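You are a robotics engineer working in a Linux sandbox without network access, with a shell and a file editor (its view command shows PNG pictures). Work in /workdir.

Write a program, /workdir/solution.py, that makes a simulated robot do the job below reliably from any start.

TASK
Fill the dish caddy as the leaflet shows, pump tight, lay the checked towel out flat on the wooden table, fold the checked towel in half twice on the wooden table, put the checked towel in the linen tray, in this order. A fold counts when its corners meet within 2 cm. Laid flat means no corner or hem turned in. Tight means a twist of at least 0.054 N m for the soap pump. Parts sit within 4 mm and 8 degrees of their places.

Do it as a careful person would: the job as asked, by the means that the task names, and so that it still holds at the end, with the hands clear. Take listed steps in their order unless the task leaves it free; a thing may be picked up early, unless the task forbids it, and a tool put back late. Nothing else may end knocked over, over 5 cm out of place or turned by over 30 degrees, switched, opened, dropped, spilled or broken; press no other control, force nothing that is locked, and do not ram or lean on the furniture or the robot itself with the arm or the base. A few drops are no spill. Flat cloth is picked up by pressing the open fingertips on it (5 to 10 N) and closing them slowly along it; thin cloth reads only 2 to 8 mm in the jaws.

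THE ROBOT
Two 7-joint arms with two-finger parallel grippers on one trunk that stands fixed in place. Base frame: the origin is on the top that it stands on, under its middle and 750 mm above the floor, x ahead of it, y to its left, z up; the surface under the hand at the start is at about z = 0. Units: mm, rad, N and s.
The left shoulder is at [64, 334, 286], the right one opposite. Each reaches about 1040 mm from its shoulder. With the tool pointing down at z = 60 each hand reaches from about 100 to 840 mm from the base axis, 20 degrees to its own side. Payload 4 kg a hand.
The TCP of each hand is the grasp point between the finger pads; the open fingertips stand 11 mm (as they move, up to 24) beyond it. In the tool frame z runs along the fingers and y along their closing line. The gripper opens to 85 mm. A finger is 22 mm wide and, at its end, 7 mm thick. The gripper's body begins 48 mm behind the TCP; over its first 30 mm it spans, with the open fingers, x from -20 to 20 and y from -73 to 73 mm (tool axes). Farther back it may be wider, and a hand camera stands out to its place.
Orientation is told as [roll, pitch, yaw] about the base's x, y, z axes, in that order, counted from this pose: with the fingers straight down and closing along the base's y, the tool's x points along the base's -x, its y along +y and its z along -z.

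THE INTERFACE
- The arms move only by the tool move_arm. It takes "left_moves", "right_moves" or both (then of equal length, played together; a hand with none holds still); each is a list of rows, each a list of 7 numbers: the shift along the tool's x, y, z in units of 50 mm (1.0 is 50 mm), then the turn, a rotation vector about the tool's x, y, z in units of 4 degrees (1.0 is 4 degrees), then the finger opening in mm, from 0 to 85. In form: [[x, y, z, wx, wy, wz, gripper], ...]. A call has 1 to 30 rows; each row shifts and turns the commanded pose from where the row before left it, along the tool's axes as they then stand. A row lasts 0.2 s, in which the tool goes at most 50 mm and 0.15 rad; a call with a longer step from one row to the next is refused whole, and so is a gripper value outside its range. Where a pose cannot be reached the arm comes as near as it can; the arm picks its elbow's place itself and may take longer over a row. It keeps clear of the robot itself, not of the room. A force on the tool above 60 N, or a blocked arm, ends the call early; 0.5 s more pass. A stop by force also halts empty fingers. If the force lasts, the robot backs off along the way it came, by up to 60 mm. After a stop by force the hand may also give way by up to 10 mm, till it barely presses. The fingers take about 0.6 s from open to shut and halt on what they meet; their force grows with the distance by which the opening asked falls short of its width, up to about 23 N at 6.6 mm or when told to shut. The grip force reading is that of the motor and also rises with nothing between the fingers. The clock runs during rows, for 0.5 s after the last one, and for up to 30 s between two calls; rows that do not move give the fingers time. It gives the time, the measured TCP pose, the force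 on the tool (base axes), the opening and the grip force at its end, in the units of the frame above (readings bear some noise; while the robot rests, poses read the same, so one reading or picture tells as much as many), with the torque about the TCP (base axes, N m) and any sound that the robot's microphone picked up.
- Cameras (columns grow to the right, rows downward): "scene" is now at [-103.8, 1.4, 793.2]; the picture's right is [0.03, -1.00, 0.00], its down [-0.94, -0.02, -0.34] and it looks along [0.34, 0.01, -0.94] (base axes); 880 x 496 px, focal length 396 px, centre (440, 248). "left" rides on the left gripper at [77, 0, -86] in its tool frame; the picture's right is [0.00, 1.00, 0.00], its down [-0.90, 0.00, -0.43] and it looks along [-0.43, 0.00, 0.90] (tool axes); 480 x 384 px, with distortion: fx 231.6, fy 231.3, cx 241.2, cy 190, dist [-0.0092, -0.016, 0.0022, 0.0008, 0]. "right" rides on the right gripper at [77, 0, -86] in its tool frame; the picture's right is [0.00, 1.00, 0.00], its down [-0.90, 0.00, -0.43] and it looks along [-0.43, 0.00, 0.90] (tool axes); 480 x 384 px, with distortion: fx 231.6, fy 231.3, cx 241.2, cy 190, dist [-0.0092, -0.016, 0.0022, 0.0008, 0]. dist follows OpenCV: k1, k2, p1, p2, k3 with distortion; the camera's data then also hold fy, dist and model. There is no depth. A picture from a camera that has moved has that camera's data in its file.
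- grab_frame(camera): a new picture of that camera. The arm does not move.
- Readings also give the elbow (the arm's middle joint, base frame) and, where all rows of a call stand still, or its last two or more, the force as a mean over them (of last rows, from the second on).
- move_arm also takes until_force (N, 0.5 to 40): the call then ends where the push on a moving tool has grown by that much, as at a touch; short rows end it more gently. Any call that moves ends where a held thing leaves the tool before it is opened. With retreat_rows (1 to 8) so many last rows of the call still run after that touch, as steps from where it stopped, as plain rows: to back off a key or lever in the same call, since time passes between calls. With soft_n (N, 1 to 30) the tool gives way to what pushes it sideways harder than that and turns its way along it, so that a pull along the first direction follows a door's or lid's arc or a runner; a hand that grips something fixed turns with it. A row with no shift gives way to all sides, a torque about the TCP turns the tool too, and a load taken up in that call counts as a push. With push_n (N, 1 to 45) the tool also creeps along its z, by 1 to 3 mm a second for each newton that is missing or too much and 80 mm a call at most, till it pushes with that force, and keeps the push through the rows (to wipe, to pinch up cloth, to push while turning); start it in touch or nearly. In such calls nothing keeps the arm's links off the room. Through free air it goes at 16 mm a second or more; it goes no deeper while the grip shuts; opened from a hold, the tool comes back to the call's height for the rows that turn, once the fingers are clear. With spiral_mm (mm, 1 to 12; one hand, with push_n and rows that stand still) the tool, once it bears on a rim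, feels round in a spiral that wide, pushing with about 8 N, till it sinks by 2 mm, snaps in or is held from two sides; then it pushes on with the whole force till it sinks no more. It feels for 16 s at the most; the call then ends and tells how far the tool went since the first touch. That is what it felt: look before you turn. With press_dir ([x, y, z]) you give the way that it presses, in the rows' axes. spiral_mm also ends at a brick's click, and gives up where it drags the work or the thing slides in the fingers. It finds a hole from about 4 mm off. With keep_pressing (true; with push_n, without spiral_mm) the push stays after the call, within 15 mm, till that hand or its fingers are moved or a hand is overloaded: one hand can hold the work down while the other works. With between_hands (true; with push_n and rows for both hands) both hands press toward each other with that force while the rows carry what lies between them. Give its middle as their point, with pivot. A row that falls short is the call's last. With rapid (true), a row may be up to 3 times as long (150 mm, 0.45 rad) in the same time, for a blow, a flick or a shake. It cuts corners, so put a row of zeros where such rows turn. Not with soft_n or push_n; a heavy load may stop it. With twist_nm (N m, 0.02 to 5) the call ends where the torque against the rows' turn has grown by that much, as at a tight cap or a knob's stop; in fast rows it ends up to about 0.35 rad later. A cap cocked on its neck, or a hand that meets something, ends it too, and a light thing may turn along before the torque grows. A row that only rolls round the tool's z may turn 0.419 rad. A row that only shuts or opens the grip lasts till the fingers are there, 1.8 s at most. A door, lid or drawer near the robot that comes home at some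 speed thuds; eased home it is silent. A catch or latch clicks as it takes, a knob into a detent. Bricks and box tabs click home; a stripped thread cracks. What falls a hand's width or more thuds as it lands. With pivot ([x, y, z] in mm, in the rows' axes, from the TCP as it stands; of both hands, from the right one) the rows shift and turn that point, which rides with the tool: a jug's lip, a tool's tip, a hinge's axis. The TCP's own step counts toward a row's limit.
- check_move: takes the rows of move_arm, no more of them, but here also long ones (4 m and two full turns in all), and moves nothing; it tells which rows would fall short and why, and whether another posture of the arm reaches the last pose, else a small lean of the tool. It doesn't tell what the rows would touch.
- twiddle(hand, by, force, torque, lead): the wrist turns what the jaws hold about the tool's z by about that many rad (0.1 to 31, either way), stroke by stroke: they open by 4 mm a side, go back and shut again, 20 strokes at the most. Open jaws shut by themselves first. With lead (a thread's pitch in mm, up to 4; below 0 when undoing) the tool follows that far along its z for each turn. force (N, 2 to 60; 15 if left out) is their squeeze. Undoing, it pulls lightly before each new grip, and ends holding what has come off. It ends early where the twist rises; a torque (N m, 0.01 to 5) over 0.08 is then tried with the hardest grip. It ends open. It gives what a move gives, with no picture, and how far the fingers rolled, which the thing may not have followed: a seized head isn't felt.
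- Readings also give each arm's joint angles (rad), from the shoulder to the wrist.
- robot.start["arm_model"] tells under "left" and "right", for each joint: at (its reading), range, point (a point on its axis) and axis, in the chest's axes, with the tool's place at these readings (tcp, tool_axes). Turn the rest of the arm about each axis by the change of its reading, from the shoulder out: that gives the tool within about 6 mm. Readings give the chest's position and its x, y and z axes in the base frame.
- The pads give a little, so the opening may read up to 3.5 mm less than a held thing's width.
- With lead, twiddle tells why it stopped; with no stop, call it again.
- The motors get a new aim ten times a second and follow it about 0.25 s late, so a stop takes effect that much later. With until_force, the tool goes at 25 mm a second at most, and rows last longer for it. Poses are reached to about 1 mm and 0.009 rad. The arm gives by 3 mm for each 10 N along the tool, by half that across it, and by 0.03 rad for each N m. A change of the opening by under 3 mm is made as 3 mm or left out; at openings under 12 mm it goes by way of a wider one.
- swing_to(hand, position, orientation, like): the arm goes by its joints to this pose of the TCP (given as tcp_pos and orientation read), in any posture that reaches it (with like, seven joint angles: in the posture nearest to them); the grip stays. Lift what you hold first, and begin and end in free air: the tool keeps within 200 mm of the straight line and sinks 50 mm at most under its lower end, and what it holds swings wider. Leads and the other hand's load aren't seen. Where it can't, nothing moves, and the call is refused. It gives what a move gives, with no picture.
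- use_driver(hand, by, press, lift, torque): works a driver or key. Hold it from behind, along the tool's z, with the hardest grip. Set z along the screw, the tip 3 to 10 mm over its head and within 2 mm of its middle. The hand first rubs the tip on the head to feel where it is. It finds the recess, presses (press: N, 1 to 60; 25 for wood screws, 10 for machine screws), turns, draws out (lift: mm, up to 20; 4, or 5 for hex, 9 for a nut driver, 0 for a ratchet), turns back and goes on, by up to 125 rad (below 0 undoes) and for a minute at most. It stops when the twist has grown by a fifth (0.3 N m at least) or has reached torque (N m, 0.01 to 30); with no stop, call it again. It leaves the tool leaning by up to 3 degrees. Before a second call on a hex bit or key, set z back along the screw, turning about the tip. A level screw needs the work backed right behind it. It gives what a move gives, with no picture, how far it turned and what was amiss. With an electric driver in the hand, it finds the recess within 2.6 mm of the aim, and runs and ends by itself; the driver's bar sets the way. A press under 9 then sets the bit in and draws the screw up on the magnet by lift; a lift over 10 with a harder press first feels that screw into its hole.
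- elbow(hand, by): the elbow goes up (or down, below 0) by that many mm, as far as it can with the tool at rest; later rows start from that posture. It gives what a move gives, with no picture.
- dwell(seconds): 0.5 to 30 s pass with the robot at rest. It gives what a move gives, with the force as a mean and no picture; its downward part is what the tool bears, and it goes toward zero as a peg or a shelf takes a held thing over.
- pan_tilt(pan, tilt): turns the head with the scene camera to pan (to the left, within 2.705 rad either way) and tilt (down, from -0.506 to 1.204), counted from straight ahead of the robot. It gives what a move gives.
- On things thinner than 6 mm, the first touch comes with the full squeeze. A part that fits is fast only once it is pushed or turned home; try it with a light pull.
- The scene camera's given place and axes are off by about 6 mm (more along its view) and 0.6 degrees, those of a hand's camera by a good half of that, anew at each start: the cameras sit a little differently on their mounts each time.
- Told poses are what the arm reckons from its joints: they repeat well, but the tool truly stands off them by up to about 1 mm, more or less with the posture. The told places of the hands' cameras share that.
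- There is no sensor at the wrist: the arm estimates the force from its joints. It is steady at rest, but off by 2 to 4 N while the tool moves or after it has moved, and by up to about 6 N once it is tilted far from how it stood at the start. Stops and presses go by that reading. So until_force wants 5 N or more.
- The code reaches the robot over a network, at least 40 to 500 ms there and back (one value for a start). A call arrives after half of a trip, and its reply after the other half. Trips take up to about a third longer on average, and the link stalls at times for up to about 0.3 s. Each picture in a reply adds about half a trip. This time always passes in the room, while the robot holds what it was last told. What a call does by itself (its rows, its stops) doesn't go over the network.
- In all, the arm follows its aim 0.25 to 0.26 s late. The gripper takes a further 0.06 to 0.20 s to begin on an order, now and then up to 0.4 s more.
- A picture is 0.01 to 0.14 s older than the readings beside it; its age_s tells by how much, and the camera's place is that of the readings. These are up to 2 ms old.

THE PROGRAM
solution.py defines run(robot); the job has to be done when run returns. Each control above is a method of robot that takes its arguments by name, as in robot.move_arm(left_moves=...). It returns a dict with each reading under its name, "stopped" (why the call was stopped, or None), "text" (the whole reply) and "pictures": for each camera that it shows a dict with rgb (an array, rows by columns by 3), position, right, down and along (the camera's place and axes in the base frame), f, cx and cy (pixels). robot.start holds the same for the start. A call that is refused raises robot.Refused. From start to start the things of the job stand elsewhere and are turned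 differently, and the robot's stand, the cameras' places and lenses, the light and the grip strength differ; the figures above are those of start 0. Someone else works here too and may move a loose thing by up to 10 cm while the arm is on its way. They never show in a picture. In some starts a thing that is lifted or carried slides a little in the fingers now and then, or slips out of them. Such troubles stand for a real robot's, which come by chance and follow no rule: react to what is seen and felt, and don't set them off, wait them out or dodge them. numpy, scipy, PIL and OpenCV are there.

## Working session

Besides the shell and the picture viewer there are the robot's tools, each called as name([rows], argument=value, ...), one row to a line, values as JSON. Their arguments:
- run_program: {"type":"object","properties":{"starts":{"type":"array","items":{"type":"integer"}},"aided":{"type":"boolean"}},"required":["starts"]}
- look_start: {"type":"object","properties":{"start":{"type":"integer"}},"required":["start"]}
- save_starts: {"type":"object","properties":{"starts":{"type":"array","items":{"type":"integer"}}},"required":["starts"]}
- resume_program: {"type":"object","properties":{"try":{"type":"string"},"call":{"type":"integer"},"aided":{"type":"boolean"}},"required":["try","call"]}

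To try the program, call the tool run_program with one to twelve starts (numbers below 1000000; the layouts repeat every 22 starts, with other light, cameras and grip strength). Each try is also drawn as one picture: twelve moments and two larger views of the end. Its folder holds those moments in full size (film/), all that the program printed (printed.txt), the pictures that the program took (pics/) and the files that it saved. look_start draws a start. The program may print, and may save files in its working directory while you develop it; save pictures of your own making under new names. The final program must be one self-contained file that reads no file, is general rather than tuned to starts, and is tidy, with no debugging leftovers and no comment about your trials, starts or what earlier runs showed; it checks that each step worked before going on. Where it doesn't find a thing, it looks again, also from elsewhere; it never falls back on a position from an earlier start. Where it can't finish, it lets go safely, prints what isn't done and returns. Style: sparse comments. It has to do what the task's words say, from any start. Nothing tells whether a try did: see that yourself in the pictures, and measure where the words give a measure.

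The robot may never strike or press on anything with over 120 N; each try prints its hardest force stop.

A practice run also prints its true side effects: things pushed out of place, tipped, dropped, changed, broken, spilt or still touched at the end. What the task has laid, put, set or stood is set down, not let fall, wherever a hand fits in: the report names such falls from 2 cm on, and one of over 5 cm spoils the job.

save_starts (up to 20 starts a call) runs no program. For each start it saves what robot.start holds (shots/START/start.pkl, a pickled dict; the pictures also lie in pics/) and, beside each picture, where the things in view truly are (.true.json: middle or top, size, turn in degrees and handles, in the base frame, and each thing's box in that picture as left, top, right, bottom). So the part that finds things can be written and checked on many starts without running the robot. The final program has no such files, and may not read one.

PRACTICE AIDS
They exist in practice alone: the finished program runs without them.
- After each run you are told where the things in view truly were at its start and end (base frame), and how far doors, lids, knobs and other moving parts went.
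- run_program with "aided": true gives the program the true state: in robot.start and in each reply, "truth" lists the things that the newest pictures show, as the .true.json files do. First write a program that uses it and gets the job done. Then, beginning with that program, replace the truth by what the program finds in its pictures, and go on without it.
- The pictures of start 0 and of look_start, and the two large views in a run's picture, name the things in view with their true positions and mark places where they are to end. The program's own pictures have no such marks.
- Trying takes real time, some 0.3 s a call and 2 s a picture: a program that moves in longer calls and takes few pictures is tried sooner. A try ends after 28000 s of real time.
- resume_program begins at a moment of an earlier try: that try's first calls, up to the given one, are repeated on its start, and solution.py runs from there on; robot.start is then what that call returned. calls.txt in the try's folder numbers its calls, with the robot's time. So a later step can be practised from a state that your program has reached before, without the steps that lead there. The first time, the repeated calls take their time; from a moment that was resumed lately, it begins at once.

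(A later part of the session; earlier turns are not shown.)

```bash
cd /workdir; cat dev/t31.py; for r in 101 102 103; do echo run $r; python3 dev/t31.py $r; done; cat dev/exp_stow.py; ls runs | tail -40
```

```text
# first fold: aim error along the hems against the offsets of the layers
import sys,glob,re,numpy as np
np.set_printoptions(precision=1,suppress=True)
for d in sorted(sum([glob.glob(f'/workdir/runs/{r}*') for r in sys.argv[1:]],[])):
    st=0
    for l in open(d+'/log.txt'):
        m=re.search(r'TRUE (\[\[.*?\]\])',l)
        if m:
            C=np.array(eval(m[1]),float)
            if st==2:
                if np.linalg.norm(C[i[0][0]]-C[i[0][1]])<60:
                    o=[C[b]-C[a] for a,b in i]; print(d.split('/')[-1],'aim near,far',np.array(E),'-y half minus +y half: near',o[0],'far',o[1],'shear %.0f'%sh,Y)
                st=0
        if l.startswith('>> fold_once'): st=1; F=C
        if l.startswith('pinch') and st==1:
            H=re.findall(r'\[ *(-?\d+)\. +(-?\d+)\.\]',l); far,near=[np.array(h,float) for h in H]; Y=re.findall(r'y(-?\d+) w([\d.]+)',l)
            o=np.argsort(F[:,0]); i=[sorted(p,key=lambda k:-F[k,1]) for p in (o[:2],o[2:])]
            M=[F[p,:2].mean(0) for p in i]; u=(F[i[0][0]]-F[i[0][1]]+F[i[1][0]]-F[i[1][1]])[:2]; u/=np.linalg.norm(u); sh=(M[1]-M[0])@u
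            E=[(near-(M[0]+(M[1]-M[0])*20/330))@u,(far-(M[1]+(M[0]-M[1])*20/330))@u]; st=2
run 101
101_start1 aim near,far [ 0.1 -1.2] -y half minus +y half: near [11. -3.  3.] far [9. 1. 2.] shear -8 [('178', '2.4'), ('178', '2.4')]
101_start1 aim near,far [-3.7 -1.8] -y half minus +y half: near [11. -6. 16.] far [3. 3. 1.] shear 1 [('181', '2.4'), ('181', '2.4')]
101_start15 aim near,far [-1.5 -0.1] -y half minus +y half: near [ 4. -5.  1.] far [-1. -2.  1.] shear 3 [('183', '2.5'), ('183', '2.5')]
101_start15 aim near,far [-3.8 -1.6] -y half minus +y half: near [-5.  3. 16.] far [0. 2. 2.] shear 3 [('181', '2.5'), ('181', '2.5')]
101_start17 aim near,far [-1.   0.9] -y half minus +y half: near [13. -3. 15.] far [ 7. -3.  0.] shear -7 [('179', '2.4'), ('179', '2.0')]
101_start2 aim near,far [0.3 3.2] -y half minus +y half: near [ 5. -3.  2.] far [ 3. -2.  5.] shear -3 [('183', '2.4'), ('183', '2.4')]
101_start2 aim near,far [4.4 1. ] -y half minus +y half: near [-1. -7.  5.] far [-3. -2.  5.] shear 2 [('174', '2.4'), ('174', '2.4')]
101_start2 aim near,far [-1.2  0.9] -y half minus +y half: near [-1. -1.  3.] far [-4. -3.  4.] shear 1 [('181', '2.4'), ('181', '2.4')]
run 102
102_start22 aim near,far [ 0.7 -0.7] -y half minus +y half: near [ 4. -3.  1.] far [4. 0. 1.] shear -0 [('180', '2.5'), ('180', '2.5')]
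102_start24 aim near,far [-0.4 -0.6] -y half minus +y half: near [ 0. -2.  2.] far [-4. -2.  3.] shear 4 [('181', '2.6'), ('181', '2.6')]
102_start25 aim near,far [-0.1  2. ] -y half minus +y half: near [ 0. -2.  2.] far [-2. -1.  1.] shear 3 [('179', '2.3'), ('179', '2.3')]
102_start26 aim near,far [-2.9  0.5] -y half minus +y half: near [12.  7. 21.] far [3. 4. 1.] shear -4 [('181', '2.4'), ('181', '2.4')]
102_start27 aim near,far [-1.3 -1.2] -y half minus +y half: near [-6. -2.  1.] far [-10.  -9.   1.] shear 6 [('181', '2.0'), ('181', '2.4')]
102_start29 aim near,far [-1.3 -1.6] -y half minus +y half: near [ 0. -3.  1.] far [-4.  1.  2.] shear 5 [('183', '2.4'), ('183', '2.4')]
run 103
103_start21 aim near,far [1.6 1.6] -y half minus +y half: near [-1. -6.  1.] far [-1. -1.  2.] shear 6 [('183', '2.4'), ('183', '2.4')]
103_start22 aim near,far [-0.4 -0.5] -y half minus +y half: near [-1. -2.  6.] far [-4. -6.  0.] shear 0 [('181', '2.5'), ('181', '2.5')]
103_start28 aim near,far [0.4 7.2] -y half minus +y half: near [26. -8.  5.] far [ 27.  25. -13.] shear -4 [('182', '1.6'), ('182', '2.3')]
103_start30 aim near,far [2.2 0.8] -y half minus +y half: near [ 2. -4.  1.] far [ 1. -1.  5.] shear 4 [('181', '2.4'), ('181', '2.4')]
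103_start32 aim near,far [2.4 1.1] -y half minus +y half: near [ 5. -7.  0.] far [2. 0. 4.] shear 6 [('182', '2.3'), ('182', '2.3')]
103_start33 aim near,far [-0.2 -1.5] -y half minus +y half: near [ 6. -5.  1.] far [4. 4. 4.] shear 2 [('179', '2.5'), ('179', '2.5')]
def stages(rig):
    f=Rig.trace
    def g(s,paths,grips=None,**k):
        try: return f(s,paths,grips,**k)
        finally:
            if s.pos('right')[0]>500 and s.pos('right')[2]<70 and not k or s.grip['right']<30:
                s.look('right'); t=tru(s,'checked towel')
                if t:
                    c=np.array(t['own_corners']); note('   st #%d'%N[0],s.pos('right').round(),'w',[s.width(h) for h in HANDS],(c[[2,3,0]]-c[1]).astype(int).tolist(),c[1])
    Rig.trace=g
def experiment(robot):
    rig=Rig(robot); t=Towel(rig,-45); t.brink=566; rig.offset['scene']=vec(-0.3,0.4,6.4,-2.9,2.5,2.9)
    t.folds,t.ironed,t.spans=2,2,[168,168]; t.tray.home=Thing(TRAY,(317,115,0))
    variant()
    stages(rig)
    try: t.advance()
    except Failed as e: note('FAILED',e)
    c=cor(rig); note('END',(c[[2,3,0]]-c[1]).astype(int).tolist(),'G%.0f'%max(norm(a-b) for a in c for b in c))
    builtins.print(''.join(l for l in open('log.txt') if l[:5] in ('   st','END [','FAILE','propp','scoop')))
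import builtins
def variant():
    f=Hold.scoop; Hold.scoop=lambda s,flank,z:f(s,flank,4)
_mix=run
def run(robot): return experiment(robot) if robot.start['t']>1 else _mix(robot)
099_start2
099_start4
099_start6
099_start7
099_start9
100_start7
101_start1
101_start12
101_start14
101_start15
101_start16
101_start17
101_start18
101_start2
101_start20
101_start21
101_start6
101_start9
102_start21
102_start22
102_start23
102_start24
102_start25
102_start26
102_start27
102_start29
102_start30
102_start31
102_start35
102_start37
103_start21
103_start22
103_start28
103_start30
103_start31
103_start32
103_start33
103_start34
103_start35
104_start29
```

```bash
cd /workdir; cat dev/sum.py; for r in 101 102 103; do python3 dev/sum.py $r; done
```

```text
import sys,glob,re,numpy as np,itertools
for d in sorted(sum([glob.glob(f'/workdir/runs/{r}*') for r in sys.argv[1:]],[])):
    print('==',d.split('/')[-1]); st='';out=[];prev=''
    for l in open(d+'/log.txt'):
        l=l.strip()
        if l.startswith('see'):
            m=re.match(r'see #(\d+) t(\d+) a([\d.]+) (\[.*?\])( TRUE (\[\[.*?\]\]) ([\d.]+) ([\d.]+))?( GAPS.*)?$',l)
            n=len(eval(m[4])); st=f'a{m[3][1:] if m[3][0]=="0" else m[3]} c{n}'; a=float(m[3]); C=np.array(eval(m[6])) if m[6] else None; t=m[2]; rect=''
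            if C is not None:
                D=sorted(round(float(np.linalg.norm(a-b))) for a,b in itertools.combinations(C,2))
                if a>.93: st+=f' d{D[0]-330},{D[1]-330},{D[2]-495},{D[3]-495} z{C[:,2].max()}'
                elif D[5]<90 or D[1]<45 and a>.45:
                    m0=C.mean(0) if D[5]<90 else None
                    st+=f' G{D[5]} x{(C-m0)[:,0].round().astype(int).tolist()} y{(C-m0)[:,1].round().astype(int).tolist()} z{C[:,2].tolist()}' if D[5]<90 else f' G{D[0]},{D[1]} {C.tolist()}'
        elif l.startswith('rect'): rect=' R'+','.join(str(round(float(x))) for x in re.findall(r'-?\d+\.\d*',l.split(')')[1]))
        elif l.startswith('loose') and 'array' in l: st+=' LOOSE'
        elif re.match(r'>> \w+ #',l):
            w=l.split(); out.append(f"{w[1]}{w[2]}"+('' if w[1]=='slide' else f"({st.replace(', ',',')}{rect if 'G' in st or ' d' in st else ''})"))
        elif l.startswith('>>'): out.append('!'+l[3:].replace('towel: ','').replace('; the commanded pose is now the measured one','')[:70]+(f' t{t} ({st.replace(", ",",")})' if 'DONE' in l or 'FAILED' in l else ''))
        elif l.startswith('SHORT'): out.append(l[:110])
    print(' '.join(out))
== 101_start1
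!sponge: the sponge is not between the fingers slide#249 draw_out#259(a.23 c0) spread#275(a.35 c1) lay_out#293(a.50 c3) !the fingers missed the cloth lay_out#307(a.51 c4) fold_once#324(a1.00 c4 d-8,1,-10,-4 z9 R-10,-1,-3,8,4) push_out#343(a.51 c4 G9,12 [[201,-87,1],[536,-86,1],[545,-85,3],[212,-90,4]] R9,-1,8,-2,3) fold_again#358(a.51 c4 G11,12 [[247,-104,1],[580,-116,1],[590,-114,4],[258,-107,4]] R12,-5,10,-2,3) draw_out#377(a.27 c3 G27 x[-10,14,-5,1] y[0,3,1,-3] z[1,14,3,2] LOOSE R-2,19,0,10,3) draw_out#393(a.19 c2) draw_out#409(a.21 c1 G75 x[-20,44,-22,-2] y[-18,22,1,-5] z[1,11,6,1]) spread#425(a.42 c2) spread#447(a.59 c2) !stopped in row 11 (right hand): the held thing left the tool spread#467(a.39 c0) spread#487(a.55 c2) spread#509(a.40 c1) spread#529(a.47 c2) lay_out#551(a.85 c4) skim#568(a.99 c3 d-59,-1,-40,-10 z5 R-6,2,-6,-1,9) skim#582(a.92 c3) spread#594(a.55 c2) !the fingers missed the cloth draw_out#608(a.57 c1) spread#624(a.31 c1) !stopped in row 15 (right hand): the held thing left the tool spread#644(a.30 c0) spread#662(a.38 c1) spread#687(a.84 c1) lay_out#712(a.91 c4) lay_out#729(a.90 c3) fold_once#746(a1.01 c3 d-4,2,-12,-3 z12 R-4,-2,1,8,12) spread#765(a.52 c3 G4,20 [[195,-75,1],[530,-89,1],[533,-86,2],[206,-81,17]] LOOSE R11,1,8,-2,4) draw_out#783(a.28 c1) !stopped in row 15 (right hand): the held thing left the tool draw_out#797(a.24 c1) !stopped in row 7 (left hand): the held thing left the tool draw_out#810(a.22 c0) draw_out#826(a.25 c0) spread#842(a.31 c2) spread#862(a.52 c2) !Stopped: the towel could not be put away. !Not done: laying the towel flat, its first fold, its second fold, putt
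== 101_start12
slide#234 draw_out#244(a.24 c0) spread#261(a.31 c0) spread#279(a.35 c2)
== 101_start14
!drip cup: the drip cup is not between the fingers slide#278 draw_out#288(a.22 c0) spread#304(a.32 c1) spread#322(a.46 c2)
== 101_start15
slide#361 draw_out#371(a.24 c1) spread#387(a.34 c2) !stopped in row 8 (left hand): the held thing left the tool spread#407(a.36 c2) lay_out#425(a.52 c3) smooth#444(a.96 c3 d-11,-7,-32,1 z1 R-2,2,-24,-14,13) fold_once#454(a1.02 c4 d0,0,-1,-1 z2 R-5,9,1,1,5) push_out#473(a.51 c4 G2,6 [[204,-88,2],[535,-89,2],[536,-87,1],[200,-83,1]] R7,-2,8,-3,3) push_out#488(a.51 c4 G2,6 [[257,-112,2],[588,-122,-1],[589,-120,-2],[253,-107,1]] R9,-3,-3,-3,5) push_out#501(a.50 c4 G3,6 [[260,-109,2],[588,-122,-4],[590,-121,-6],[256,-104,1]] R6,-2,-12,-2,3) spread#518(a.48 c4 G3,6 [[264,-101,2],[590,-124,-6],[591,-123,-9],[261,-96,1]] R-1,-1,-26,-1,3) !the towel is not in sight draw_out#536(a.23 c2) spread#552(a.39 c0) lay_out#574(a.74 c2) smooth#591(a1.00 c4 d-8,-1,-13,-11 z16 R-6,5,-3,-4,8) fold_once#601(a1.01 c4 d0,3,-14,-1 z16 R-9,4,3,2,6) push_out#620(a.51 c4 G3,17 [[208,-86,1],[537,-89,1],[537,-87,3],[203,-83,17]] R4,0,8,-2,3) fold_again#634(a.50 c4 G5,16 [[260,-112,1],[590,-122,-6],[589,-121,-1],[259,-111,17]] R0,-2,2,-2,4) push_out#655(a.26 c4 G13 x[4,2,-6,2] y[0,2,4,-5] z[1,7,7,3] R-2,6,1,3,3) slide#668 stow#678(a.26 c4 G12 x[4,2,-6,1] y[-1,1,4,-5] z[1,7,6,3] R-4,10,0,4,3) slide#701 !The caddy is filled, and the towel lies folded in the linen tray.
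== 101_start16
slide#251 draw_out#261(a.26 c0) spread#277(a.26 c2) spread#295(a.45 c3)
== 101_start17
draw_out#237(a.23 c0) slide#253 draw_out#263(a.12 c0) spread#279(a.26 c1) lay_out#299(a.67 c2) skim#316(a.99 c2 d-18,-1,-27,-24 z1 R-4,11,-6,-12,9) smooth#328(a1.02 c3 d-8,-1,-17,-9 z1 R4,6,-5,1,6) skim#338(a1.01 c3 d-10,1,-20,-11 z1 R5,4,-7,2,5) spread#350(a1.02 c3 d-8,1,-21,-10 z1 R5,4,-6,2,6) !the fingers missed the cloth skim#364(a1.00 c2 d-20,0,-18,-14 z7 R7,5,-11,-5,5) smooth#376(a1.01 c3 d-14,0,-18,-12 z7 R7,4,-9,-1,4) skim#386(a1.01 c3 d-13,2,-20,-10 z6 R5,4,-9,1,4) spread#399(a1.01 c3 d-12,2,-21,-8 z6 R4,6,-6,1,3) !the fingers missed the cloth skim#413(a.99 c2 d-30,-1,-19,-16 z21 R5,10,-13,-10,5) smooth#425(a1.00 c2 d-21,-1,-19,-16 z20 R7,8,-10,-6,5) skim#435(a1.00 c2 d-21,1,-21,-15 z19 R6,9,-11,-5,5) spread#448(a1.01 c3 d-14,2,-23,-8 z10 R2,11,-6,-3,4) !the fingers missed the cloth skim#462(a.99 c3 d-15,-10,-34,0 z7 R-14,3,1,-2,6) spread#474(a.64 c2) draw_out#494(a.51 c2) !the fingers missed the cloth draw_out#511(a.52 c1) spread#528(a.37 c1) spread#550(a.54 c2) spread#574(a.41 c1) lay_out#594(a.46 c3) fold_once#611(a.99 c4 d-11,-5,-12,-6 z8 R-5,0,-7,-4,7) push_out#630(a.51 c4 G8,20 [[208,-86,16],[536,-85,1],[529,-82,1],[195,-83,1]] R8,-7,7,-2,3) spread#646(a.50 c3 G7,21 [[261,-104,16],[588,-121,1],[582,-118,1],[247,-100,1]] LOOSE R14,-3,-2,-7,5) !the fingers missed the cloth spread#660(a.48 c3 G15,16 [[259,-92,12],[589,-106,1],[579,-119,1],[249,-90,1]]) !the fingers missed the cloth draw_out#674(a.47 c3 G14,16 [[264,-81,11],[589,-98,1],[583,-113,3],[256,-86,1]]) spread#690(a.38 c0) spread#712(a.57 c3) !the fingers missed the cloth spread#726(a.56 c3) lay_out#748(a.74 c3) !the fingers missed the cloth lay_out#764(a.70 c3) lay_out#784(a.98 c4 d-16,4,-13,-9 z6 R-11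,3,-7,-6,8) !Stopped: the towel could not be put away. !Not done: laying the towel flat, its first fold, its second fold, putt
== 101_start18
slide#265 draw_out#275(a.24 c0) spread#291(a.30 c0) lay_out#309(a.52 c3) fold_once#326(a1.00 c4 d-2,0,-12,-5 z8 R-8,2,-3,0,5)
== 101_start2
!drip cup: stopped in row 2 (right hand): the held thing left the tool slide#266 draw_out#276(a.22 c1) spread#292(a.31 c1) spread#310(a.36 c1) lay_out#334(a.83 c3) lay_out#351(a.98 c4 d-13,0,-92,-5 z6 R15,6,-36,-4,11) lay_out#368(a.97 c3 d-35,-4,-63,-8 z5 R13,4,-28,-7,14) smooth#385(a.96 c3 d-10,-5,-80,-8 z18 R-12,8,-45,3,12) smooth#395(a.96 c2 d-8,-3,-71,-13 z15 R-23,8,-33,0,12) skim#405(a.96 c2 d-10,-1,-68,-13 z14 R-23,8,-32,0,11) fold_once#418(a1.02 c4 d-1,1,-13,-9 z14 R-2,4,2,2,3) push_out#437(a.52 c4 G6,6 [[198,-88,1],[536,-81,1],[539,-83,6],[203,-91,3]] R8,2,15,0,2) fold_again#451(a.52 c4 G4,6 [[248,-113,1],[585,-116,0],[587,-119,2],[253,-116,3]] R14,-1,6,2,2) draw_out#472(a.27 c3 G24 x[-5,11,-4,-1] y[-2,6,4,-8] z[1,17,4,4] LOOSE R4,10,2,9,3) draw_out#488(a.23 c2) !the fingers missed the cloth draw_out#504(a.23 c2) draw_out#523(a.21 c2) draw_out#539(a.18 c0 G74 x[5,-31,26,0] y[-14,-14,31,-3] z[1,1,16,1]) draw_out#555(a.23 c1) spread#571(a.38 c0) spread#593(a.76 c2) fold_once#619(a1.01 c4 d-5,-2,-22,-3 z12 R-1,-4,0,6,4) push_out#638(a.52 c4 G6,9 [[538,-84,1],[206,-82,12],[205,-89,17],[535,-86,6]] R7,1,10,-2,3) spread#651(a.51 c3 G9,9 [[588,-120,-4],[258,-108,12],[257,-115,17],[586,-122,5]] LOOSE R7,-2,8,1,2) !the fingers missed the cloth spread#665(a.49 c4 G5,21 [[586,-113,-7],[262,-92,12],[260,-96,15],[583,-117,13]]) spread#690(a.77 c2) lay_out#714(a.87 c3) spread#731(a.96 c2 d-13,-10,-55,-1 z4 R7,-5,-34,-6,10) !the fingers missed the cloth spread#745(a.94 c3 d-15,-8,-46,1 z13 R9,-23,-39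,6,10) lay_out#767(a.83 c3) smooth#784(a.99 c2 d-15,-6,-20,-4 z12 R4,4,-21,2,8) fold_once#794(a1.02 c4 d-3,1,-5,-2 z7 R0,7,-3,4,6) push_out#813(a.52 c4 G3,6 [[540,-84,2],[205,-85,9],[204,-86,12],[536,-87,6]] R8,2,7,-2,3) fold_again#831(a.51 c4 G3,9 [[590,-120,-4],[256,-114,9],[255,-115,12],[587,-123,4]] R6,-2,7,0,3) draw_out#850(a.27 c3 G16 x[6,-5,-5,3] y[2,0,0,-2] z[19,7,11,10] LOOSE R1,7,4,8,4) draw_out#866(a.18 c0) !Stopped: the towel could not be put away. !Not done: laying the towel flat, its first fold, its second fold, putt
== 101_start20
!drip cup: stopped in row 2 (right hand): the held thing left the tool slide#270 draw_out#280(a.23 c0) spread#297(a.29 c1) lay_out#315(a.52 c2)
== 101_start21
!sponge: the sponge was not found !sponge: the sponge was not found !sponge: the sponge was not found !sponge: the sponge was not found !sponge: the sponge was not found !sponge: the sponge was not found !Stopped: the sponge could not be put in its place. !Not done: the sponge in its place, the flask in its place, the pump in
== 101_start6
!flask: the flask is not where it was !pump: the fingers met something on the way to the pump
== 101_start9
!sponge: the sponge was not found !sponge: the sponge was not found !sponge: the sponge was not found !sponge: the sponge was not found !sponge: the sponge was not found
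== 102_start21
SHORT #82 r goal[ 378.3 -662.4   51.8] at[ 381.7 -671.3   76.4] dR0.07 q[-0.2  0.7  0.4  2.2  1.9  0.4 -2.9] [ !sponge: the right hand fell short of its goal !sponge: stopped in row 1 (right hand): the force on the tool passed it SHORT #104 r goal[ 378.6 -662.5   52. ] at[ 384.3 -667.    75.6] dR0.10 q[-0.3  0.7  0.2  2.2  1.8  0.5 -2.8]  !sponge: the right hand fell short of its goal !sponge: stopped in row 1 (right hand): the force on the tool passed it !sponge: stopped in row 1 (right hand): the force on the tool passed it !sponge: stopped in row 1 (right hand): the force on the tool passed it !sponge: stopped in row 1 (right hand): the force on the tool passed it !sponge: stopped in row 1 (right hand): the force on the tool passed it !sponge: stopped in row 1 (right hand): the force on the tool passed it !sponge: stopped in row 1 (right hand): the force on the tool passed it !Stopped: the sponge could not be put in its place. !Not done: the sponge in its place, the flask in its place, the pump in
== 102_start22
slide#29 draw_out#39(a.21 c0) spread#56(a.25 c1) spread#74(a.51 c2) lay_out#97(a.81 c3) iron_corners#114(a1.00 c4 d-1,6,-8,-3 z1 R-5,5,-2,-8,5) fold_once#134(a1.00 c4 d0,6,-7,-3 z1 R-5,5,-2,-8,5) iron_corners#152(a.51 c4 G4,5 [[200,-83,1],[538,-82,1],[542,-82,2],[204,-86,2]] R7,1,7,-2,3) push_out#163(a.51 c4 G4,6 [[200,-83,1],[538,-82,1],[542,-82,2],[204,-87,2]] R7,-2,7,1,3)
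== 102_start23
slide#31 draw_out#41(a.23 c0) spread#58(a.28 c1) spread#76(a.47 c2) lay_out#98(a.84 c2) !a hand fell short of its goal spread#122(a.37 c0) spread#140(a.38 c1) spread#166(a.68 c1) spread#188(a.76 c2) lay_out#212(a.82 c3) !stopped in row 4 (right hand): the held thing left the tool spread#237(a.39 c1) spread#258(a.56 c2) lay_out#282(a.76 c2) skim#299(a.97 c2 d-34,-16,-66,-12 z2 R-31,12,-1,-6,15) lay_out#311(a.82 c3) skim#328(a1.00 c3 d-15,-5,-17,-17 z2 R-4,14,-14,-2,12) smooth#340(a1.01 c3 d-12,1,-20,-8 z3 R-7,16,-7,-1,7) skim#350(a1.01 c3 d-13,1,-18,-9 z3 R-4,11,-8,-1,5) spread#362(a1.01 c3 d-10,1,-18,-9 z3 R-3,10,-8,0,5) !the fingers missed the cloth skim#376(a.99 c2 d-20,1,-18,-11 z6 R-3,7,-9,-5,11) smooth#388(a1.01 c3 d-15,1,-17,-10 z6 R-1,6,-7,0,3) skim#398(a1.00 c3 d-14,-1,-19,-10 z6 R-2,6,-8,1,6) !FAILED time t867 (a1.00 c3 d-14,-1,-19,-10 z6)
== 102_start24
slide#29 draw_out#39(a.22 c1) spread#55(a.29 c1) spread#73(a.40 c2) lay_out#95(a.94 c2 d-76,-26,-66,-3 z6 R-53,-2,8,-5,17) iron_corners#112(a.99 c4 d-10,0,-6,-5 z2 R-10,-3,-6,2,4) fold_once#132(a.99 c4 d-8,0,-5,-5 z2 R-10,-4,-6,3,4) iron_corners#150(a.51 c4 G3,5 [[535,-87,1],[197,-84,1],[197,-86,3],[531,-89,4]] R7,0,3,-4,2) push_out#161(a.51 c4 G3,5 [[535,-87,1],[197,-84,1],[197,-86,3],[531,-89,3]] R7,0,3,-4,2) fold_again#176(a.50 c4 G4,5 [[591,-117,-1],[254,-113,1],[254,-116,3],[588,-119,2]] R7,-1,2,-6,3) iron_corners#198(a.26 c4 G13 x[1,1,3,-4] y[5,-3,-6,4] z[9,1,3,3] R-1,2,-2,1,3) push_out#213(a.26 c4 G13 x[1,1,2,-4] y[5,-3,-6,4] z[9,1,3,3] R-1,2,-2,1,3) slide#227 stow#237(a.26 c4 G13 x[1,1,2,-4] y[6,-3,-6,4] z[9,1,3,3] R-3,1,0,3,3) slide#259 !DONE t649 (a.32 c1 G15 x[-5,4,7,-7] y[5,1,-1,-6] z[11,6,8,8])
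== 102_start25
slide#34 draw_out#44(a.23 c0) spread#61(a.36 c1) lay_out#81(a.73 c2) spread#98(a.94 c4 d-64,-7,-6,-4 z1 R-7,-44,-3,6,14) lay_out#120(a.90 c4) !the fingers missed the cloth lay_out#134(a.88 c4) lay_out#155(a.89 c4) iron_corners#172(a1.00 c4 d0,3,-5,0 z8 R-3,6,-5,-3,4) iron_corners#193(a1.01 c4 d2,5,-2,2 z4 R-2,8,-6,-4,4) fold_once#205(a1.01 c4 d4,7,-2,2 z4 R0,8,-5,-3,3) iron_corners#223(a.51 c4 G2,3 [[199,-91,3],[535,-88,4],[537,-87,3],[199,-89,1]] R4,0,8,-3,2) push_out#234(a.51 c4 G2,3 [[199,-91,3],[535,-88,4],[537,-87,3],[198,-89,1]] R5,0,9,-3,2) fold_again#250(a.51 c4 G3,5 [[251,-115,3],[587,-124,3],[589,-123,-1],[251,-113,1]] R13,-3,-3,-2,2) iron_corners#270(a.26 c4 G11 x[-1,-3,7,-2] y[-3,2,1,0] z[2,4,7,1] R-2,6,0,5,2) push_out#286(a.26 c4 G10 x[-1,-3,7,-2] y[-3,2,1,0] z[2,4,6,1] R-1,6,0,5,2) slide#301 stow#311(a.26 c4 G11 x[-2,-3,7,-3] y[-2,2,0,0] z[2,4,6,1] R-2,9,-1,8,2) slide#332 !DONE t741 (a.31 c2 G21 x[1,-7,8,-1] y[-6,-2,12,-4] z[6,9,11,5])
== 102_start26
slide#31 draw_out#41(a.25 c1) SHORT #42 l goal[ 135.1 -207.   140. ] at[ 138.4 -191.9  138.8] dR0.06 q[ 0.9  0.9 -1.   1.4  0.8  1.2 -0.2] [ !the left hand fell short of its goal SHORT #43 l goal[ 138.4 -191.9  208.8] at[ 138.3 -192.   145.5] dR0.00 q[ 0.9  0.9 -1.   1.4  0.8  1.3 -0.2] [ draw_out#46(a.25 c2) spread#65(a.38 c2) !the fingers missed the cloth spread#79(a.39 c2) spread#97(a.33 c1) spread#120(a.71 c2) !the fingers missed the cloth spread#134(a.72 c1) lay_out#158(a.81 c4) !the fingers missed the cloth spread#172(a.79 c2) lay_out#194(a.88 c3) iron_corners#211(a1.01 c3 d-5,0,-17,-11 z20 R-2,5,-3,6,10) iron_corners#233(a1.01 c3 d-4,2,-15,-8 z18 R-3,5,-3,5,9) iron_corners#245(a1.01 c3 d-4,3,-15,-8 z18 R-3,5,-3,6,9) fold_once#257(a1.01 c3 d-4,3,-15,-8 z17 R-3,4,-3,6,8) iron_corners#275(a.52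 c3 G5,25 [[533,-87,2],[206,-76,22],[194,-83,1],[530,-91,1]] LOOSE R12,-2,9,-2,4) push_out#286(a.52 c4 G5,18 [[534,-87,2],[204,-79,15],[194,-83,1],[531,-91,1]] R13,-2,9,-2,4) draw_out#304(a.51 c3 G6,18 [[590,-116,0],[260,-108,16],[250,-111,1],[587,-121,0]] LOOSE R12,-2,6,-2,3) spread#320(a.45 c1) lay_out#342(a.53 c2) spread#359(a.90 c3) lay_out#381(a.91 c3) !FAILED time t870 (a.91 c3)
== 102_start27
slide#32 draw_out#42(a.24 c0) spread#58(a.26 c0) spread#78(a.50 c2) spread#103(a.43 c2) !the fingers missed the cloth spread#117(a.43 c2) !the fingers missed the cloth spread#131(a.42 c2) spread#150(a.44 c2) lay_out#173(a.92 c3) iron_corners#190(a1.01 c4 d-3,1,-4,0 z4 R0,10,-7,1,5) fold_once#212(a1.01 c4 d-3,3,-3,0 z5 R-1,9,-7,1,5) iron_corners#230(a.52 c4 G6,13 [[542,-76,1],[204,-84,1],[198,-86,2],[532,-85,2]] R14,-4,6,1,2) push_out#241(a.52 c4 G7,13 [[542,-76,1],[204,-84,1],[197,-86,2],[532,-85,2]] R14,-4,6,1,2) fold_again#256(a.52 c4 G7,14 [[591,-109,-3],[254,-106,1],[247,-108,2],[581,-118,2]] R13,-5,7,1,2) iron_corners#277(a.26 c4 G16 x[1,2,-5,1] y[6,0,-2,-3] z[14,1,2,5] R0,8,2,4,3) push_out#292(a.26 c4 G13 x[2,2,-4,0] y[5,0,-2,-3] z[11,1,2,4] R0,6,2,5,2) draw_out#306(a.27 c3 G12 x[1,3,-4,1] y[5,0,-2,-3] z[11,1,2,4] LOOSE R0,6,4,6,4) spread#323(a.34 c0) spread#346(a.61 c2) skim#370(a.97 c3 d-94,0,-49,-6 z4 R-15,-17,7,12,23) iron_corners#385(a1.00 c4 d-6,2,-8,-2 z15 R-4,-2,-4,7,4) iron_corners#406(a1.01 c4 d1,3,-5,-1 z4 R-6,0,-4,6,4) !FAILED time t882 (a1.01 c4 d1,3,-5,-1 z4)
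== 102_start29
slide#29 draw_out#39(a.23 c0) spread#57(a.36 c0) spread#77(a.66 c2) spread#95(a.49 c2) lay_out#120(a.91 c3) iron_corners#137(a1.00 c4 d-8,-2,-14,-1 z1 R1,2,-16,4,7) fold_once#159(a1.00 c4 d-7,-3,-8,0 z1 R0,3,-14,4,6) iron_corners#177(a.52 c4 G3,5 [[539,-87,1],[202,-91,1],[202,-94,2],[535,-86,3]] R7,1,8,-1,2) push_out#188(a.52 c4 G3,4 [[539,-86,1],[202,-91,1],[201,-94,2],[535,-86,3]] R7,1,8,-1,3) fold_again#202(a.51 c4 G3,6 [[590,-120,-3],[254,-114,1],[253,-117,2],[586,-119,2]] R4,-3,6,-1,2) iron_corners#224(a.26 c4 G8 x[3,-2,-3,2] y[-1,3,0,-1] z[6,1,3,4] R2,5,1,3,2) push_out#240(a.26 c4 G8 x[3,-2,-3,2] y[-1,3,0,-1] z[6,1,3,4] R2,5,1,3,1) slide#254 stow#264(a.26 c4 G9 x[4,-2,-4,2] y[-2,2,0,0] z[6,1,3,4] R0,6,2,4,2) !the fingers did not close on the cloth slide#285 push_out#295(a.23 c4 G19 x[11,-6,-7,3] y[-4,3,1,-1] z[6,1,2,4] R3,-16,0,-17,2) slide#307 stow#317(a.26 c4 G19 x[11,-6,-7,3] y[-4,4,1,-1] z[6,1,3,4] R2,3,0,1,2) !FAILED time t855 (a.26 c4 G19 x[11,-6,-7,3] y[-4,4,1,-1] z[6,1,3,4])
== 102_start30
slide#34 draw_out#44(a.21 c0) spread#61(a.31 c0) spread#79(a.52 c2) spread#97(a.39 c2) spread#115(a.24 c1) !stopped in row 11 (right hand): the held thing left the tool spread#135(a.30 c0) !stopped in row 3 (left hand): the held thing left the tool spread#155(a.40 c1)
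== 102_start31
!sponge: the sponge is not between the fingers !sponge: the fingers met something on the way to the sponge !sponge: the fingers met something on the way to the sponge !sponge: the fingers met something on the way to the sponge !sponge: the fingers met something on the way to the sponge !sponge: the fingers met something on the way to the sponge !sponge: the fingers met something on the way to the sponge !sponge: the fingers met something on the way to the sponge !sponge: the fingers met something on the way to the sponge !sponge: the fingers met something on the way to the sponge !Stopped: the sponge could not be put in its place. !Not done: the sponge in its place, the flask in its place, the pump in
== 102_start35
!sponge: swing_to was refused: it found no way there; nothing moved !pump: stopped in row 7 (right hand): the held thing left the tool
== 102_start37
!sponge: stopped in row 2 (right hand): the held thing left the tool slide#295 draw_out#305(a.24 c1) spread#321(a.31 c0) spread#339(a.51 c2) spread#363(a.87 c3) lay_out#386(a.85 c3) !the fingers missed the cloth spread#400(a.86 c2) lay_out#424(a.89 c2) iron_corners#441(a1.01 c4 d-2,-1,-11,-2 z1 R-1,5,-5,3,4) !FAILED time t872 (a1.01 c4 d-2,-1,-11,-2 z1)
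== 103_start21
!pump: swing_to was refused: it found no way there; nothing moved !pump: swing_to was refused: it found no way there; nothing moved !pump: swing_to was refused: it found no way there; nothing moved slide#298 draw_out#308(a.23 c0) spread#324(a.41 c1) spread#344(a.51 c1) lay_out#367(a.77 c2) smooth#384(a.97 c4 d-13,-3,-23,-1 z5 R-6,-4,-24,-1,8) iron_corners#394(a1.01 c4 d-2,4,-6,-1 z5 R-10,7,0,0,4) fold_once#415(a1.01 c4 d3,5,-4,0 z6 R-8,8,1,1,3) iron_corners#433(a.51 c4 G2,6 [[201,-88,2],[536,-90,1],[535,-91,3],[200,-94,3]] R7,-2,7,-2,2) !FAILED time t891 (a.51 c4 G2,6 [[201,-88,2],[536,-90,1],[535,-91,3],[200,-94,3]])
== 103_start22
slide#29 draw_out#39(a.21 c0) spread#56(a.33 c0) spread#76(a.55 c2) spread#101(a.50 c2) !the fingers missed the cloth spread#115(a.50 c1) spread#134(a.36 c1) spread#156(a.42 c1) !the fingers missed the cloth draw_out#171(a.41 c1) spread#187(a.30 c1) spread#205(a.43 c2) lay_out#229(a.82 c2) smooth#246(a.99 c3 d-12,0,-12,-6 z9 R-8,-1,-8,3,5) iron_corners#256(a1.01 c4 d1,2,-9,-1 z7 R-5,4,-2,3,5) fold_once#276(a1.01 c4 d2,3,-7,-1 z4 R-5,4,-2,3,4) iron_corners#294(a.51 c4 G6,7 [[201,-86,7],[534,-89,1],[538,-83,1],[202,-84,1]] R3,-2,8,-3,3) push_out#305(a.51 c4 G5,7 [[201,-86,5],[534,-89,1],[538,-83,1],[202,-84,1]] R4,-2,8,-2,3) fold_again#318(a.51 c4 G5,9 [[256,-119,5],[589,-122,-1],[590,-116,-8],[257,-117,1]] R4,-3,12,-3,2) iron_corners#340(a.27 c4 G17 x[6,-10,-2,5] y[-4,2,4,-2] z[4,3,9,1] R-2,12,2,4,4) push_out#353(a.27 c4 G17 x[6,-10,-2,5] y[-4,2,4,-2] z[3,3,8,1] R-2,11,1,5,4) slide#368 stow#378(a.27 c4 G17 x[6,-10,-2,5] y[-5,1,4,-1] z[3,3,8,1] R-3,16,3,8,4) !FAILED time t865 (a.27 c4 G17 x[6,-10,-2,5] y[-5,1,4,-1] z[3,3,8,1])
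== 103_start28
slide#31 draw_out#41(a.22 c0) spread#57(a.36 c1) spread#75(a.47 c2) lay_out#97(a.77 c2) skim#114(a.95 c3 d-17,-3,-73,-5 z2 R-11,3,-42,0,6) lay_out#126(a.90 c4) smooth#143(a.97 c4 d1,2,-45,-7 z2 R-8,4,-38,3,5) smooth#153(a.97 c4 d2,5,-33,-11 z2 R-14,2,-24,0,6) iron_corners#163(a.98 c4 d1,5,-32,-12 z2 R-15,3,-23,1,6) iron_corners#184(a.97 c4 d3,6,-31,-9 z2 R-15,1,-22,0,6) fold_once#196(a.97 c4 d2,5,-33,-10 z3 R-17,-1,-22,-2,6) spread#214(a.52 c2 G28,39 [[538,-78,2],[201,-92,6],[175,-84,1],[511,-103,15]] R28,0,8,-3,10) draw_out#232(a.36 c1) spread#248(a.29 c1) spread#266(a.55 c2) lay_out#290(a.83 c3) skim#307(a.99 c3 d-16,4,-17,-9 z4 R-12,6,-5,-4,4) smooth#319(a1.00 c3 d-11,4,-17,-9 z4 R-12,6,-2,-1,4) skim#329(a1.01 c3 d-10,4,-16,-6 z4 R-9,5,-3,3,3) spread#341(a1.01 c3 d-8,4,-16,-6 z4 R-9,5,-3,3,3) lay_out#363(a.88 c2) skim#380(a.93 c3) skim#392(a.93 c3) skim#404(a.93 c3) lay_out#416(a.93 c3) !the fingers missed the cloth !FAILED time t876 (a.93 c3)
== 103_start30
slide#34 draw_out#44(a.21 c0) spread#61(a.30 c0) spread#79(a.46 c2) lay_out#102(a.77 c2) spread#119(a.93 c3) lay_out#142(a.87 c3) iron_corners#159(a.99 c4 d-4,4,-7,-1 z7 R-7,6,-4,-7,4) iron_corners#180(a1.01 c4 d3,7,0,1 z6 R-4,7,-3,-1,4) fold_once#193(a1.02 c4 d6,8,0,2 z6 R-3,7,-2,2,3) iron_corners#211(a.51 c4 G5,5 [[197,-89,1],[535,-88,1],[536,-89,6],[199,-93,2]] R6,0,6,-2,2) push_out#222(a.51 c4 G4,5 [[197,-89,1],[536,-88,1],[536,-90,5],[199,-93,2]] R6,0,7,-2,2) fold_again#237(a.51 c4 G4,5 [[251,-117,1],[588,-123,0],[589,-125,5],[252,-121,2]] R8,-2,6,-1,2) iron_corners#258(a.26 c4 G13 x[-2,7,-4,0] y[1,1,0,-3] z[1,10,4,2] R-1,2,0,5,2) push_out#271(a.26 c4 G12 x[-2,6,-4,0] y[2,0,0,-2] z[1,9,3,2] R-1,2,0,5,2) push_out#285(a.26 c4 G13 x[-2,7,-4,0] y[2,1,0,-2] z[1,9,3,2] R-2,5,0,8,2) slide#299 stow#311(a.26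 c4 G12 x[-2,6,-4,0] y[2,0,0,-3] z[1,9,3,2] R-2,4,0,9,2) slide#333 !DONE t683 (a.32 c3 G23 x[-4,6,0,-1] y[-2,15,-6,-6] z[5,13,8,6])
== 103_start31
slide#268 draw_out#278(a.23 c0) spread#294(a.30 c0) spread#315(a.56 c1) !the fingers missed the cloth spread#329(a.60 c2) spread#349(a.62 c2) !stopped in row 11 (left hand): the held thing left the tool spread#369(a.32 c0) spread#387(a.42 c1) lay_out#409(a.73 c3) lay_out#426(a.92 c2) !the fingers missed the cloth !FAILED time t898 (a.92 c2)
== 103_start32
slide#29 draw_out#39(a.28 c0) spread#56(a.31 c1) spread#78(a.77 c1) lay_out#100(a.85 c2) !the fingers missed the cloth skim#114(a.84 c1) lay_out#127(a.81 c3) iron_corners#144(a1.00 c4 d-1,0,-10,-3 z3 R-12,4,-6,1,6) fold_once#165(a1.00 c4 d2,4,-7,-4 z3 R-9,5,-6,2,6) iron_corners#183(a.51 c4 G4,9 [[531,-89,1],[193,-82,1],[198,-89,1],[533,-89,5]] R10,-2,6,-2,3) push_out#194(a.51 c4 G4,9 [[531,-89,1],[192,-82,1],[197,-89,1],[533,-89,4]] R10,-2,7,-2,4) fold_again#207(a.52 c4 G5,9 [[585,-123,0],[247,-107,1],[252,-115,1],[588,-122,4]] R13,-1,6,-3,3) iron_corners#227(a.25 c3 G15 x[9,-5,1,-4] y[0,3,-5,1] z[6,1,1,2] R0,-9,2,3,10) iron_corners#238(a.25 c3 G15 x[9,-5,1,-5] y[0,3,-5,1] z[6,1,1,2] R0,-4,2,1,6) draw_out#249(a.25 c3 G14 x[8,-5,1,-5] y[0,3,-5,1] z[6,1,1,2] R0,-8,2,3,9) draw_out#265(a.15 c0 G42 x[-17,12,8,-4] y[12,-16,4,0] z[22,13,17,19]) draw_out#281(a.26 c0) spread#297(a.36 c1) spread#324(a.71 c2) spread#346(a.84 c4) spread#369(a.83 c3) lay_out#395(a.80 c2) !FAILED time t888 (a.80 c2)
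== 103_start33
slide#29 draw_out#39(a.21 c0) spread#56(a.32 c1) spread#82(a.63 c2) lay_out#104(a.85 c3) smooth#121(a.99 c4 d-16,-3,-11,-2 z9 R-5,0,-11,-2,6) iron_corners#131(a1.01 c4 d1,1,-4,-3 z5 R-6,0,-1,4,5) fold_once#152(a1.02 c4 d3,7,-3,0 z4 R-4,6,0,3,5) iron_corners#170(a.52 c4 G7,8 [[199,-38,2],[537,-40,1],[541,-36,5],[205,-43,3]] R11,1,6,-2,3) push_out#181(a.52 c4 G7,7 [[199,-38,2],[537,-40,1],[541,-36,5],[205,-42,2]] R12,1,5,-1,3) push_out#196(a.51 c4 G6,7 [[253,-111,2],[590,-122,-2],[594,-118,-1],[258,-116,3]] R1,-3,6,1,4) push_out#209(a.51 c4 G5,7 [[253,-111,2],[589,-122,-1],[593,-119,0],[258,-116,3]] R2,-3,6,2,5) push_out#223(a.51 c4 G5,7 [[253,-111,2],[589,-123,-1],[593,-120,0],[258,-116,3]] R2,-3,6,2,5) push_out#235(a.51 c4 G6,7 [[253,-111,2],[588,-123,0],[593,-120,1],[258,-116,3]] R2,-3,6,2,4) push_out#247(a.51 c4 G6,7 [[253,-111,2],[589,-123,-1],[593,-119,0],[258,-116,3]] R2,-3,6,2,5) push_out#261(a.51 c4 G6,7 [[253,-111,2],[588,-123,0],[593,-119,1],[258,-116,3]] R2,-3,6,2,4) push_out#273(a.51 c4 G5,7 [[253,-111,2],[588,-123,0],[592,-120,0],[258,-116,3]] R2,-3,6,2,4) push_out#285(a.51 c4 G5,7 [[253,-111,2],[589,-123,0],[593,-120,0],[258,-116,3]] R2,-3,6,2,5) push_out#297(a.51 c4 G5,7 [[253,-111,2],[588,-123,0],[592,-120,1],[258,-116,3]] R2,-3,6,2,4) push_out#309(a.51 c4 G5,7 [[253,-111,2],[588,-123,0],[592,-120,1],[258,-116,3]] R2,-3,6,2,4) push_out#321(a.51 c4 G5,7 [[253,-111,2],[588,-123,0],[592,-120,1],[258,-116,3]] R2,-3,6,2,4) push_out#333(a.51 c4 G4,7 [[253,-111,2],[588,-124,0],[591,-121,1],[258,-116,3]] R0,-3,7,2,4) push_out#345(a.51 c4 G4,7 [[253,-111,2],[589,-122,-1],[592,-119,0],[258,-116,3]] R1,-3,6,2,4) push_out#357(a.51 c4 G4,7 [[253,-111,2],[589,-122,0],[592,-119,0],[258,-116,3]] R2,-3,6,2,4) push_out#369(a.51 c4 G4,7 [[253,-111,2],[589,-122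,0],[592,-120,0],[258,-116,3]] R2,-3,6,2,4) push_out#386(a.51 c4 G4,7 [[253,-111,2],[589,-122,0],[592,-120,0],[258,-116,3]] R1,-3,6,2,4) push_out#399(a.51 c4 G5,8 [[252,-111,2],[587,-124,0],[591,-121,1],[258,-116,3]] R0,-4,7,2,5) push_out#413(a.51 c4 G4,8 [[252,-111,2],[588,-123,0],[591,-121,1],[258,-116,3]] R1,-3,6,2,4) push_out#425(a.51 c4 G5,8 [[252,-111,2],[588,-123,0],[592,-120,1],[258,-116,3]] R1,-3,6,2,4) push_out#437(a.51 c4 G4,8 [[252,-111,2],[588,-122,0],[592,-120,0],[258,-116,3]] R2,-3,6,2,4) !FAILED time t884 (a.51 c4 G4,8 [[252,-111,2],[588,-122,0],[592,-120,0],[258,-116,3]])
== 103_start34
slide#30 draw_out#40(a.24 c0) spread#62(a.27 c0) spread#82(a.49 c2) lay_out#107(a.90 c3) !the fingers missed the cloth lay_out#121(a.89 c3) lay_out#138(a.87 c4) !the fingers missed the cloth lay_out#152(a.86 c3) lay_out#171(a.88 c4) skim#188(a.99 c3 d-19,1,-35,-1 z15 R2,-7,-17,7,8) spread#201(a.92 c4) lay_out#226(a.90 c3) !the fingers missed the cloth skim#240(a.90 c1) lay_out#252(a.91 c2) smooth#269(a.98 c3 d-16,-5,-56,-11 z25 R5,4,-28,0,10) smooth#279(a1.00 c2 d-16,3,-52,-14 z25 R4,3,-17,7,12) smooth#289(a1.00 c2 d-17,3,-50,-15 z25 R4,5,-15,6,12) spread#299(a1.00 c2 d-18,2,-52,-13 z25 R4,6,-16,3,12) draw_out#321(a.90 c2) spread#337(a.32 c1) spread#361(a.48 c2) spread#383(a.75 c3) spread#405(a.69 c1) !FAILED time t911 (a.31 c1)
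== 103_start35
!sponge: swing_to was refused: it found no way there; nothing moved
```

```bash
cd /workdir; cat runs/104_start29/log.txt | cut -c1-200 | tail -40; ls runs/104_start29 runs/104_start29/pics runs/104_start29/film; cat dev/pp.py
```

```text
   st #2 [ 460. -515.  289.] w [84.8, 0.0] [[-1, -3, 2], [5, -3, 3], [6, -4, 5]] [ 428. -117.    1.]
see #3 t727 a0.26 [[429, -123], [601, -127], [601, 124], [433, 126]] TRUE [[434, -121, 6], [428, -117, 1], [427, -120, 3], [433, -120, 4]] 0.26 15.0 GAPS [9, 8, 2, 4, 7, 6]
in tray [228.7 380.    2. ] [0. 4.]
rect (246.0, 164.0) [0.  5.9 1.7 4.1] stray 2.4
lie down True
>> stow #3
chk #6
moved? 0.000
   st #8 [ 575. -107.   68.] w [85.2, 85.2] [[-1, -3, 2], [5, -3, 3], [6, -4, 5]] [ 428. -117.    1.]
   st #10 [ 566. -106.   -2.] w [84.8, 85.2] [[-1, -3, 2], [4, -3, 3], [6, -4, 5]] [ 428. -117.    1.]
   st #12 [ 554. -106.    3.] w [84.8, 85.2] [[-2, -3, 2], [4, -3, 3], [6, -4, 5]] [ 428. -117.    1.]
flanks {'left': np.float64(573.8656964263159), 'right': np.float64(572.465696426316)}
   st #16 [ 546. -106.    4.] w [84.8, 85.2] [[-2, -3, 2], [4, -3, 3], [6, -4, 5]] [ 428. -117.    1.]
   st #18 [ 542. -106.   32.] w [85.2, 85.2] [[-2, -3, 2], [4, -3, 3], [6, -4, 5]] [ 428. -117.    1.]
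   st #20 [ 586. -107.   26.] w [11.2, 13.2] [[-1, -3, 2], [8, -5, 3], [13, -8, 5]] [ 441. -118.    1.]
propped [11.2, 13.2]
   st #22 [ 586. -106.   29.] w [4.4, 5.2] [[-1, -3, 2], [8, -5, 3], [16, -8, 5]] [ 445. -118.    1.]
scooped [4.4, 5.2]
   st #24 [ 556. -105.   70.] w [3.2, 4.0] [[-1, -2, 2], [8, -4, 3], [15, -6, 5]] [ 447. -119.    1.]
   st #26 [ 486. -104.  220.] w [3.2, 4.0] [[-7, -4, 3], [-10, -2, 14], [-12, -6, 24]] [ 495. -116.   55.]
   st #28 [472. 106. 220.] w [3.2, 4.0] [[5, -6, -1], [4, -10, 13], [7, -12, 23]] [485. 115.  57.]
   st #30 [472. 285.  49.] w [3.2, 4.0] [[4, -2, 1], [3, 6, 3], [5, 11, 5]] [484. 178.   5.]
   st #32 [473. 285.  48.] w [26.4, 25.6] [[4, -1, 1], [3, 7, 3], [4, 12, 5]] [484. 177.   5.]
   st #34 [472. 285. 118.] w [26.4, 25.6] [[4, -1, 1], [3, 7, 3], [4, 13, 5]] [484. 177.   5.]
END [[4, -1, 1], [3, 7, 3], [4, 13, 5]] G15
runs/104_start29:
calls.txt
film
film.png
log.txt
pics
printed.txt
solution.py

runs/104_start29/film:
00_0s.png
01_36s.png
02_63s.png
03_104s.png
04_138s.png
05_205s.png
06_264s.png
07_368s.png
08_503s.png
09_688s.png
10_736s.png
11_788s.png

runs/104_start29/pics:
313_right.json
313_right.png
314_scene.json
314_scene.png
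317_scene.json
317_scene.png
319_right.json
319_right.png
321_right.json
321_right.png
323_right.json
323_right.png
327_right.json
327_right.png
329_right.json
329_right.png
331_right.json
331_right.png
333_right.json
333_right.png
335_right.json
335_right.png
337_right.json
337_right.png
339_right.json
339_right.png
342_right.json
342_right.png
344_right.json
344_right.png
346_right.json
346_right.png
347_scene.json
347_scene.png
# python3 dev/pp.py cols scale run:call,call ...
import sys; sys.path.insert(0,'/workdir/dev'); from util import *
ims=[]
for a in sys.argv[3:]:
    run,ks=a.split(':')
    for k in ks.split(','):
        f=picfile(run,int(k)); im=np.ascontiguousarray(pic(f)['rgb']); s=float(sys.argv[2]); im=cv2.resize(im,None,fx=s,fy=s,interpolation=cv2.INTER_AREA if s<1 else cv2.INTER_CUBIC)
        cv2.putText(im,run[-3:]+':'+k,(3,14),0,.5,(255,0,0),1); ims.append(im)
save('a',grid(ims,int(sys.argv[1])))
```

```bash
cd /workdir; python3 - <<'P'
import cv2,numpy as np
ims=[cv2.imread(f'runs/104_start29/pics/{k}_right.png') for k in (327,329,331,333,335,342)]
ims=[cv2.resize(i,None,fx=1.2,fy=1.2) for i in ims]
cv2.imwrite('out/a.png',np.vstack([np.hstack(ims[:3]),np.hstack(ims[3:])]))
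P
```

```text
(no output)
```

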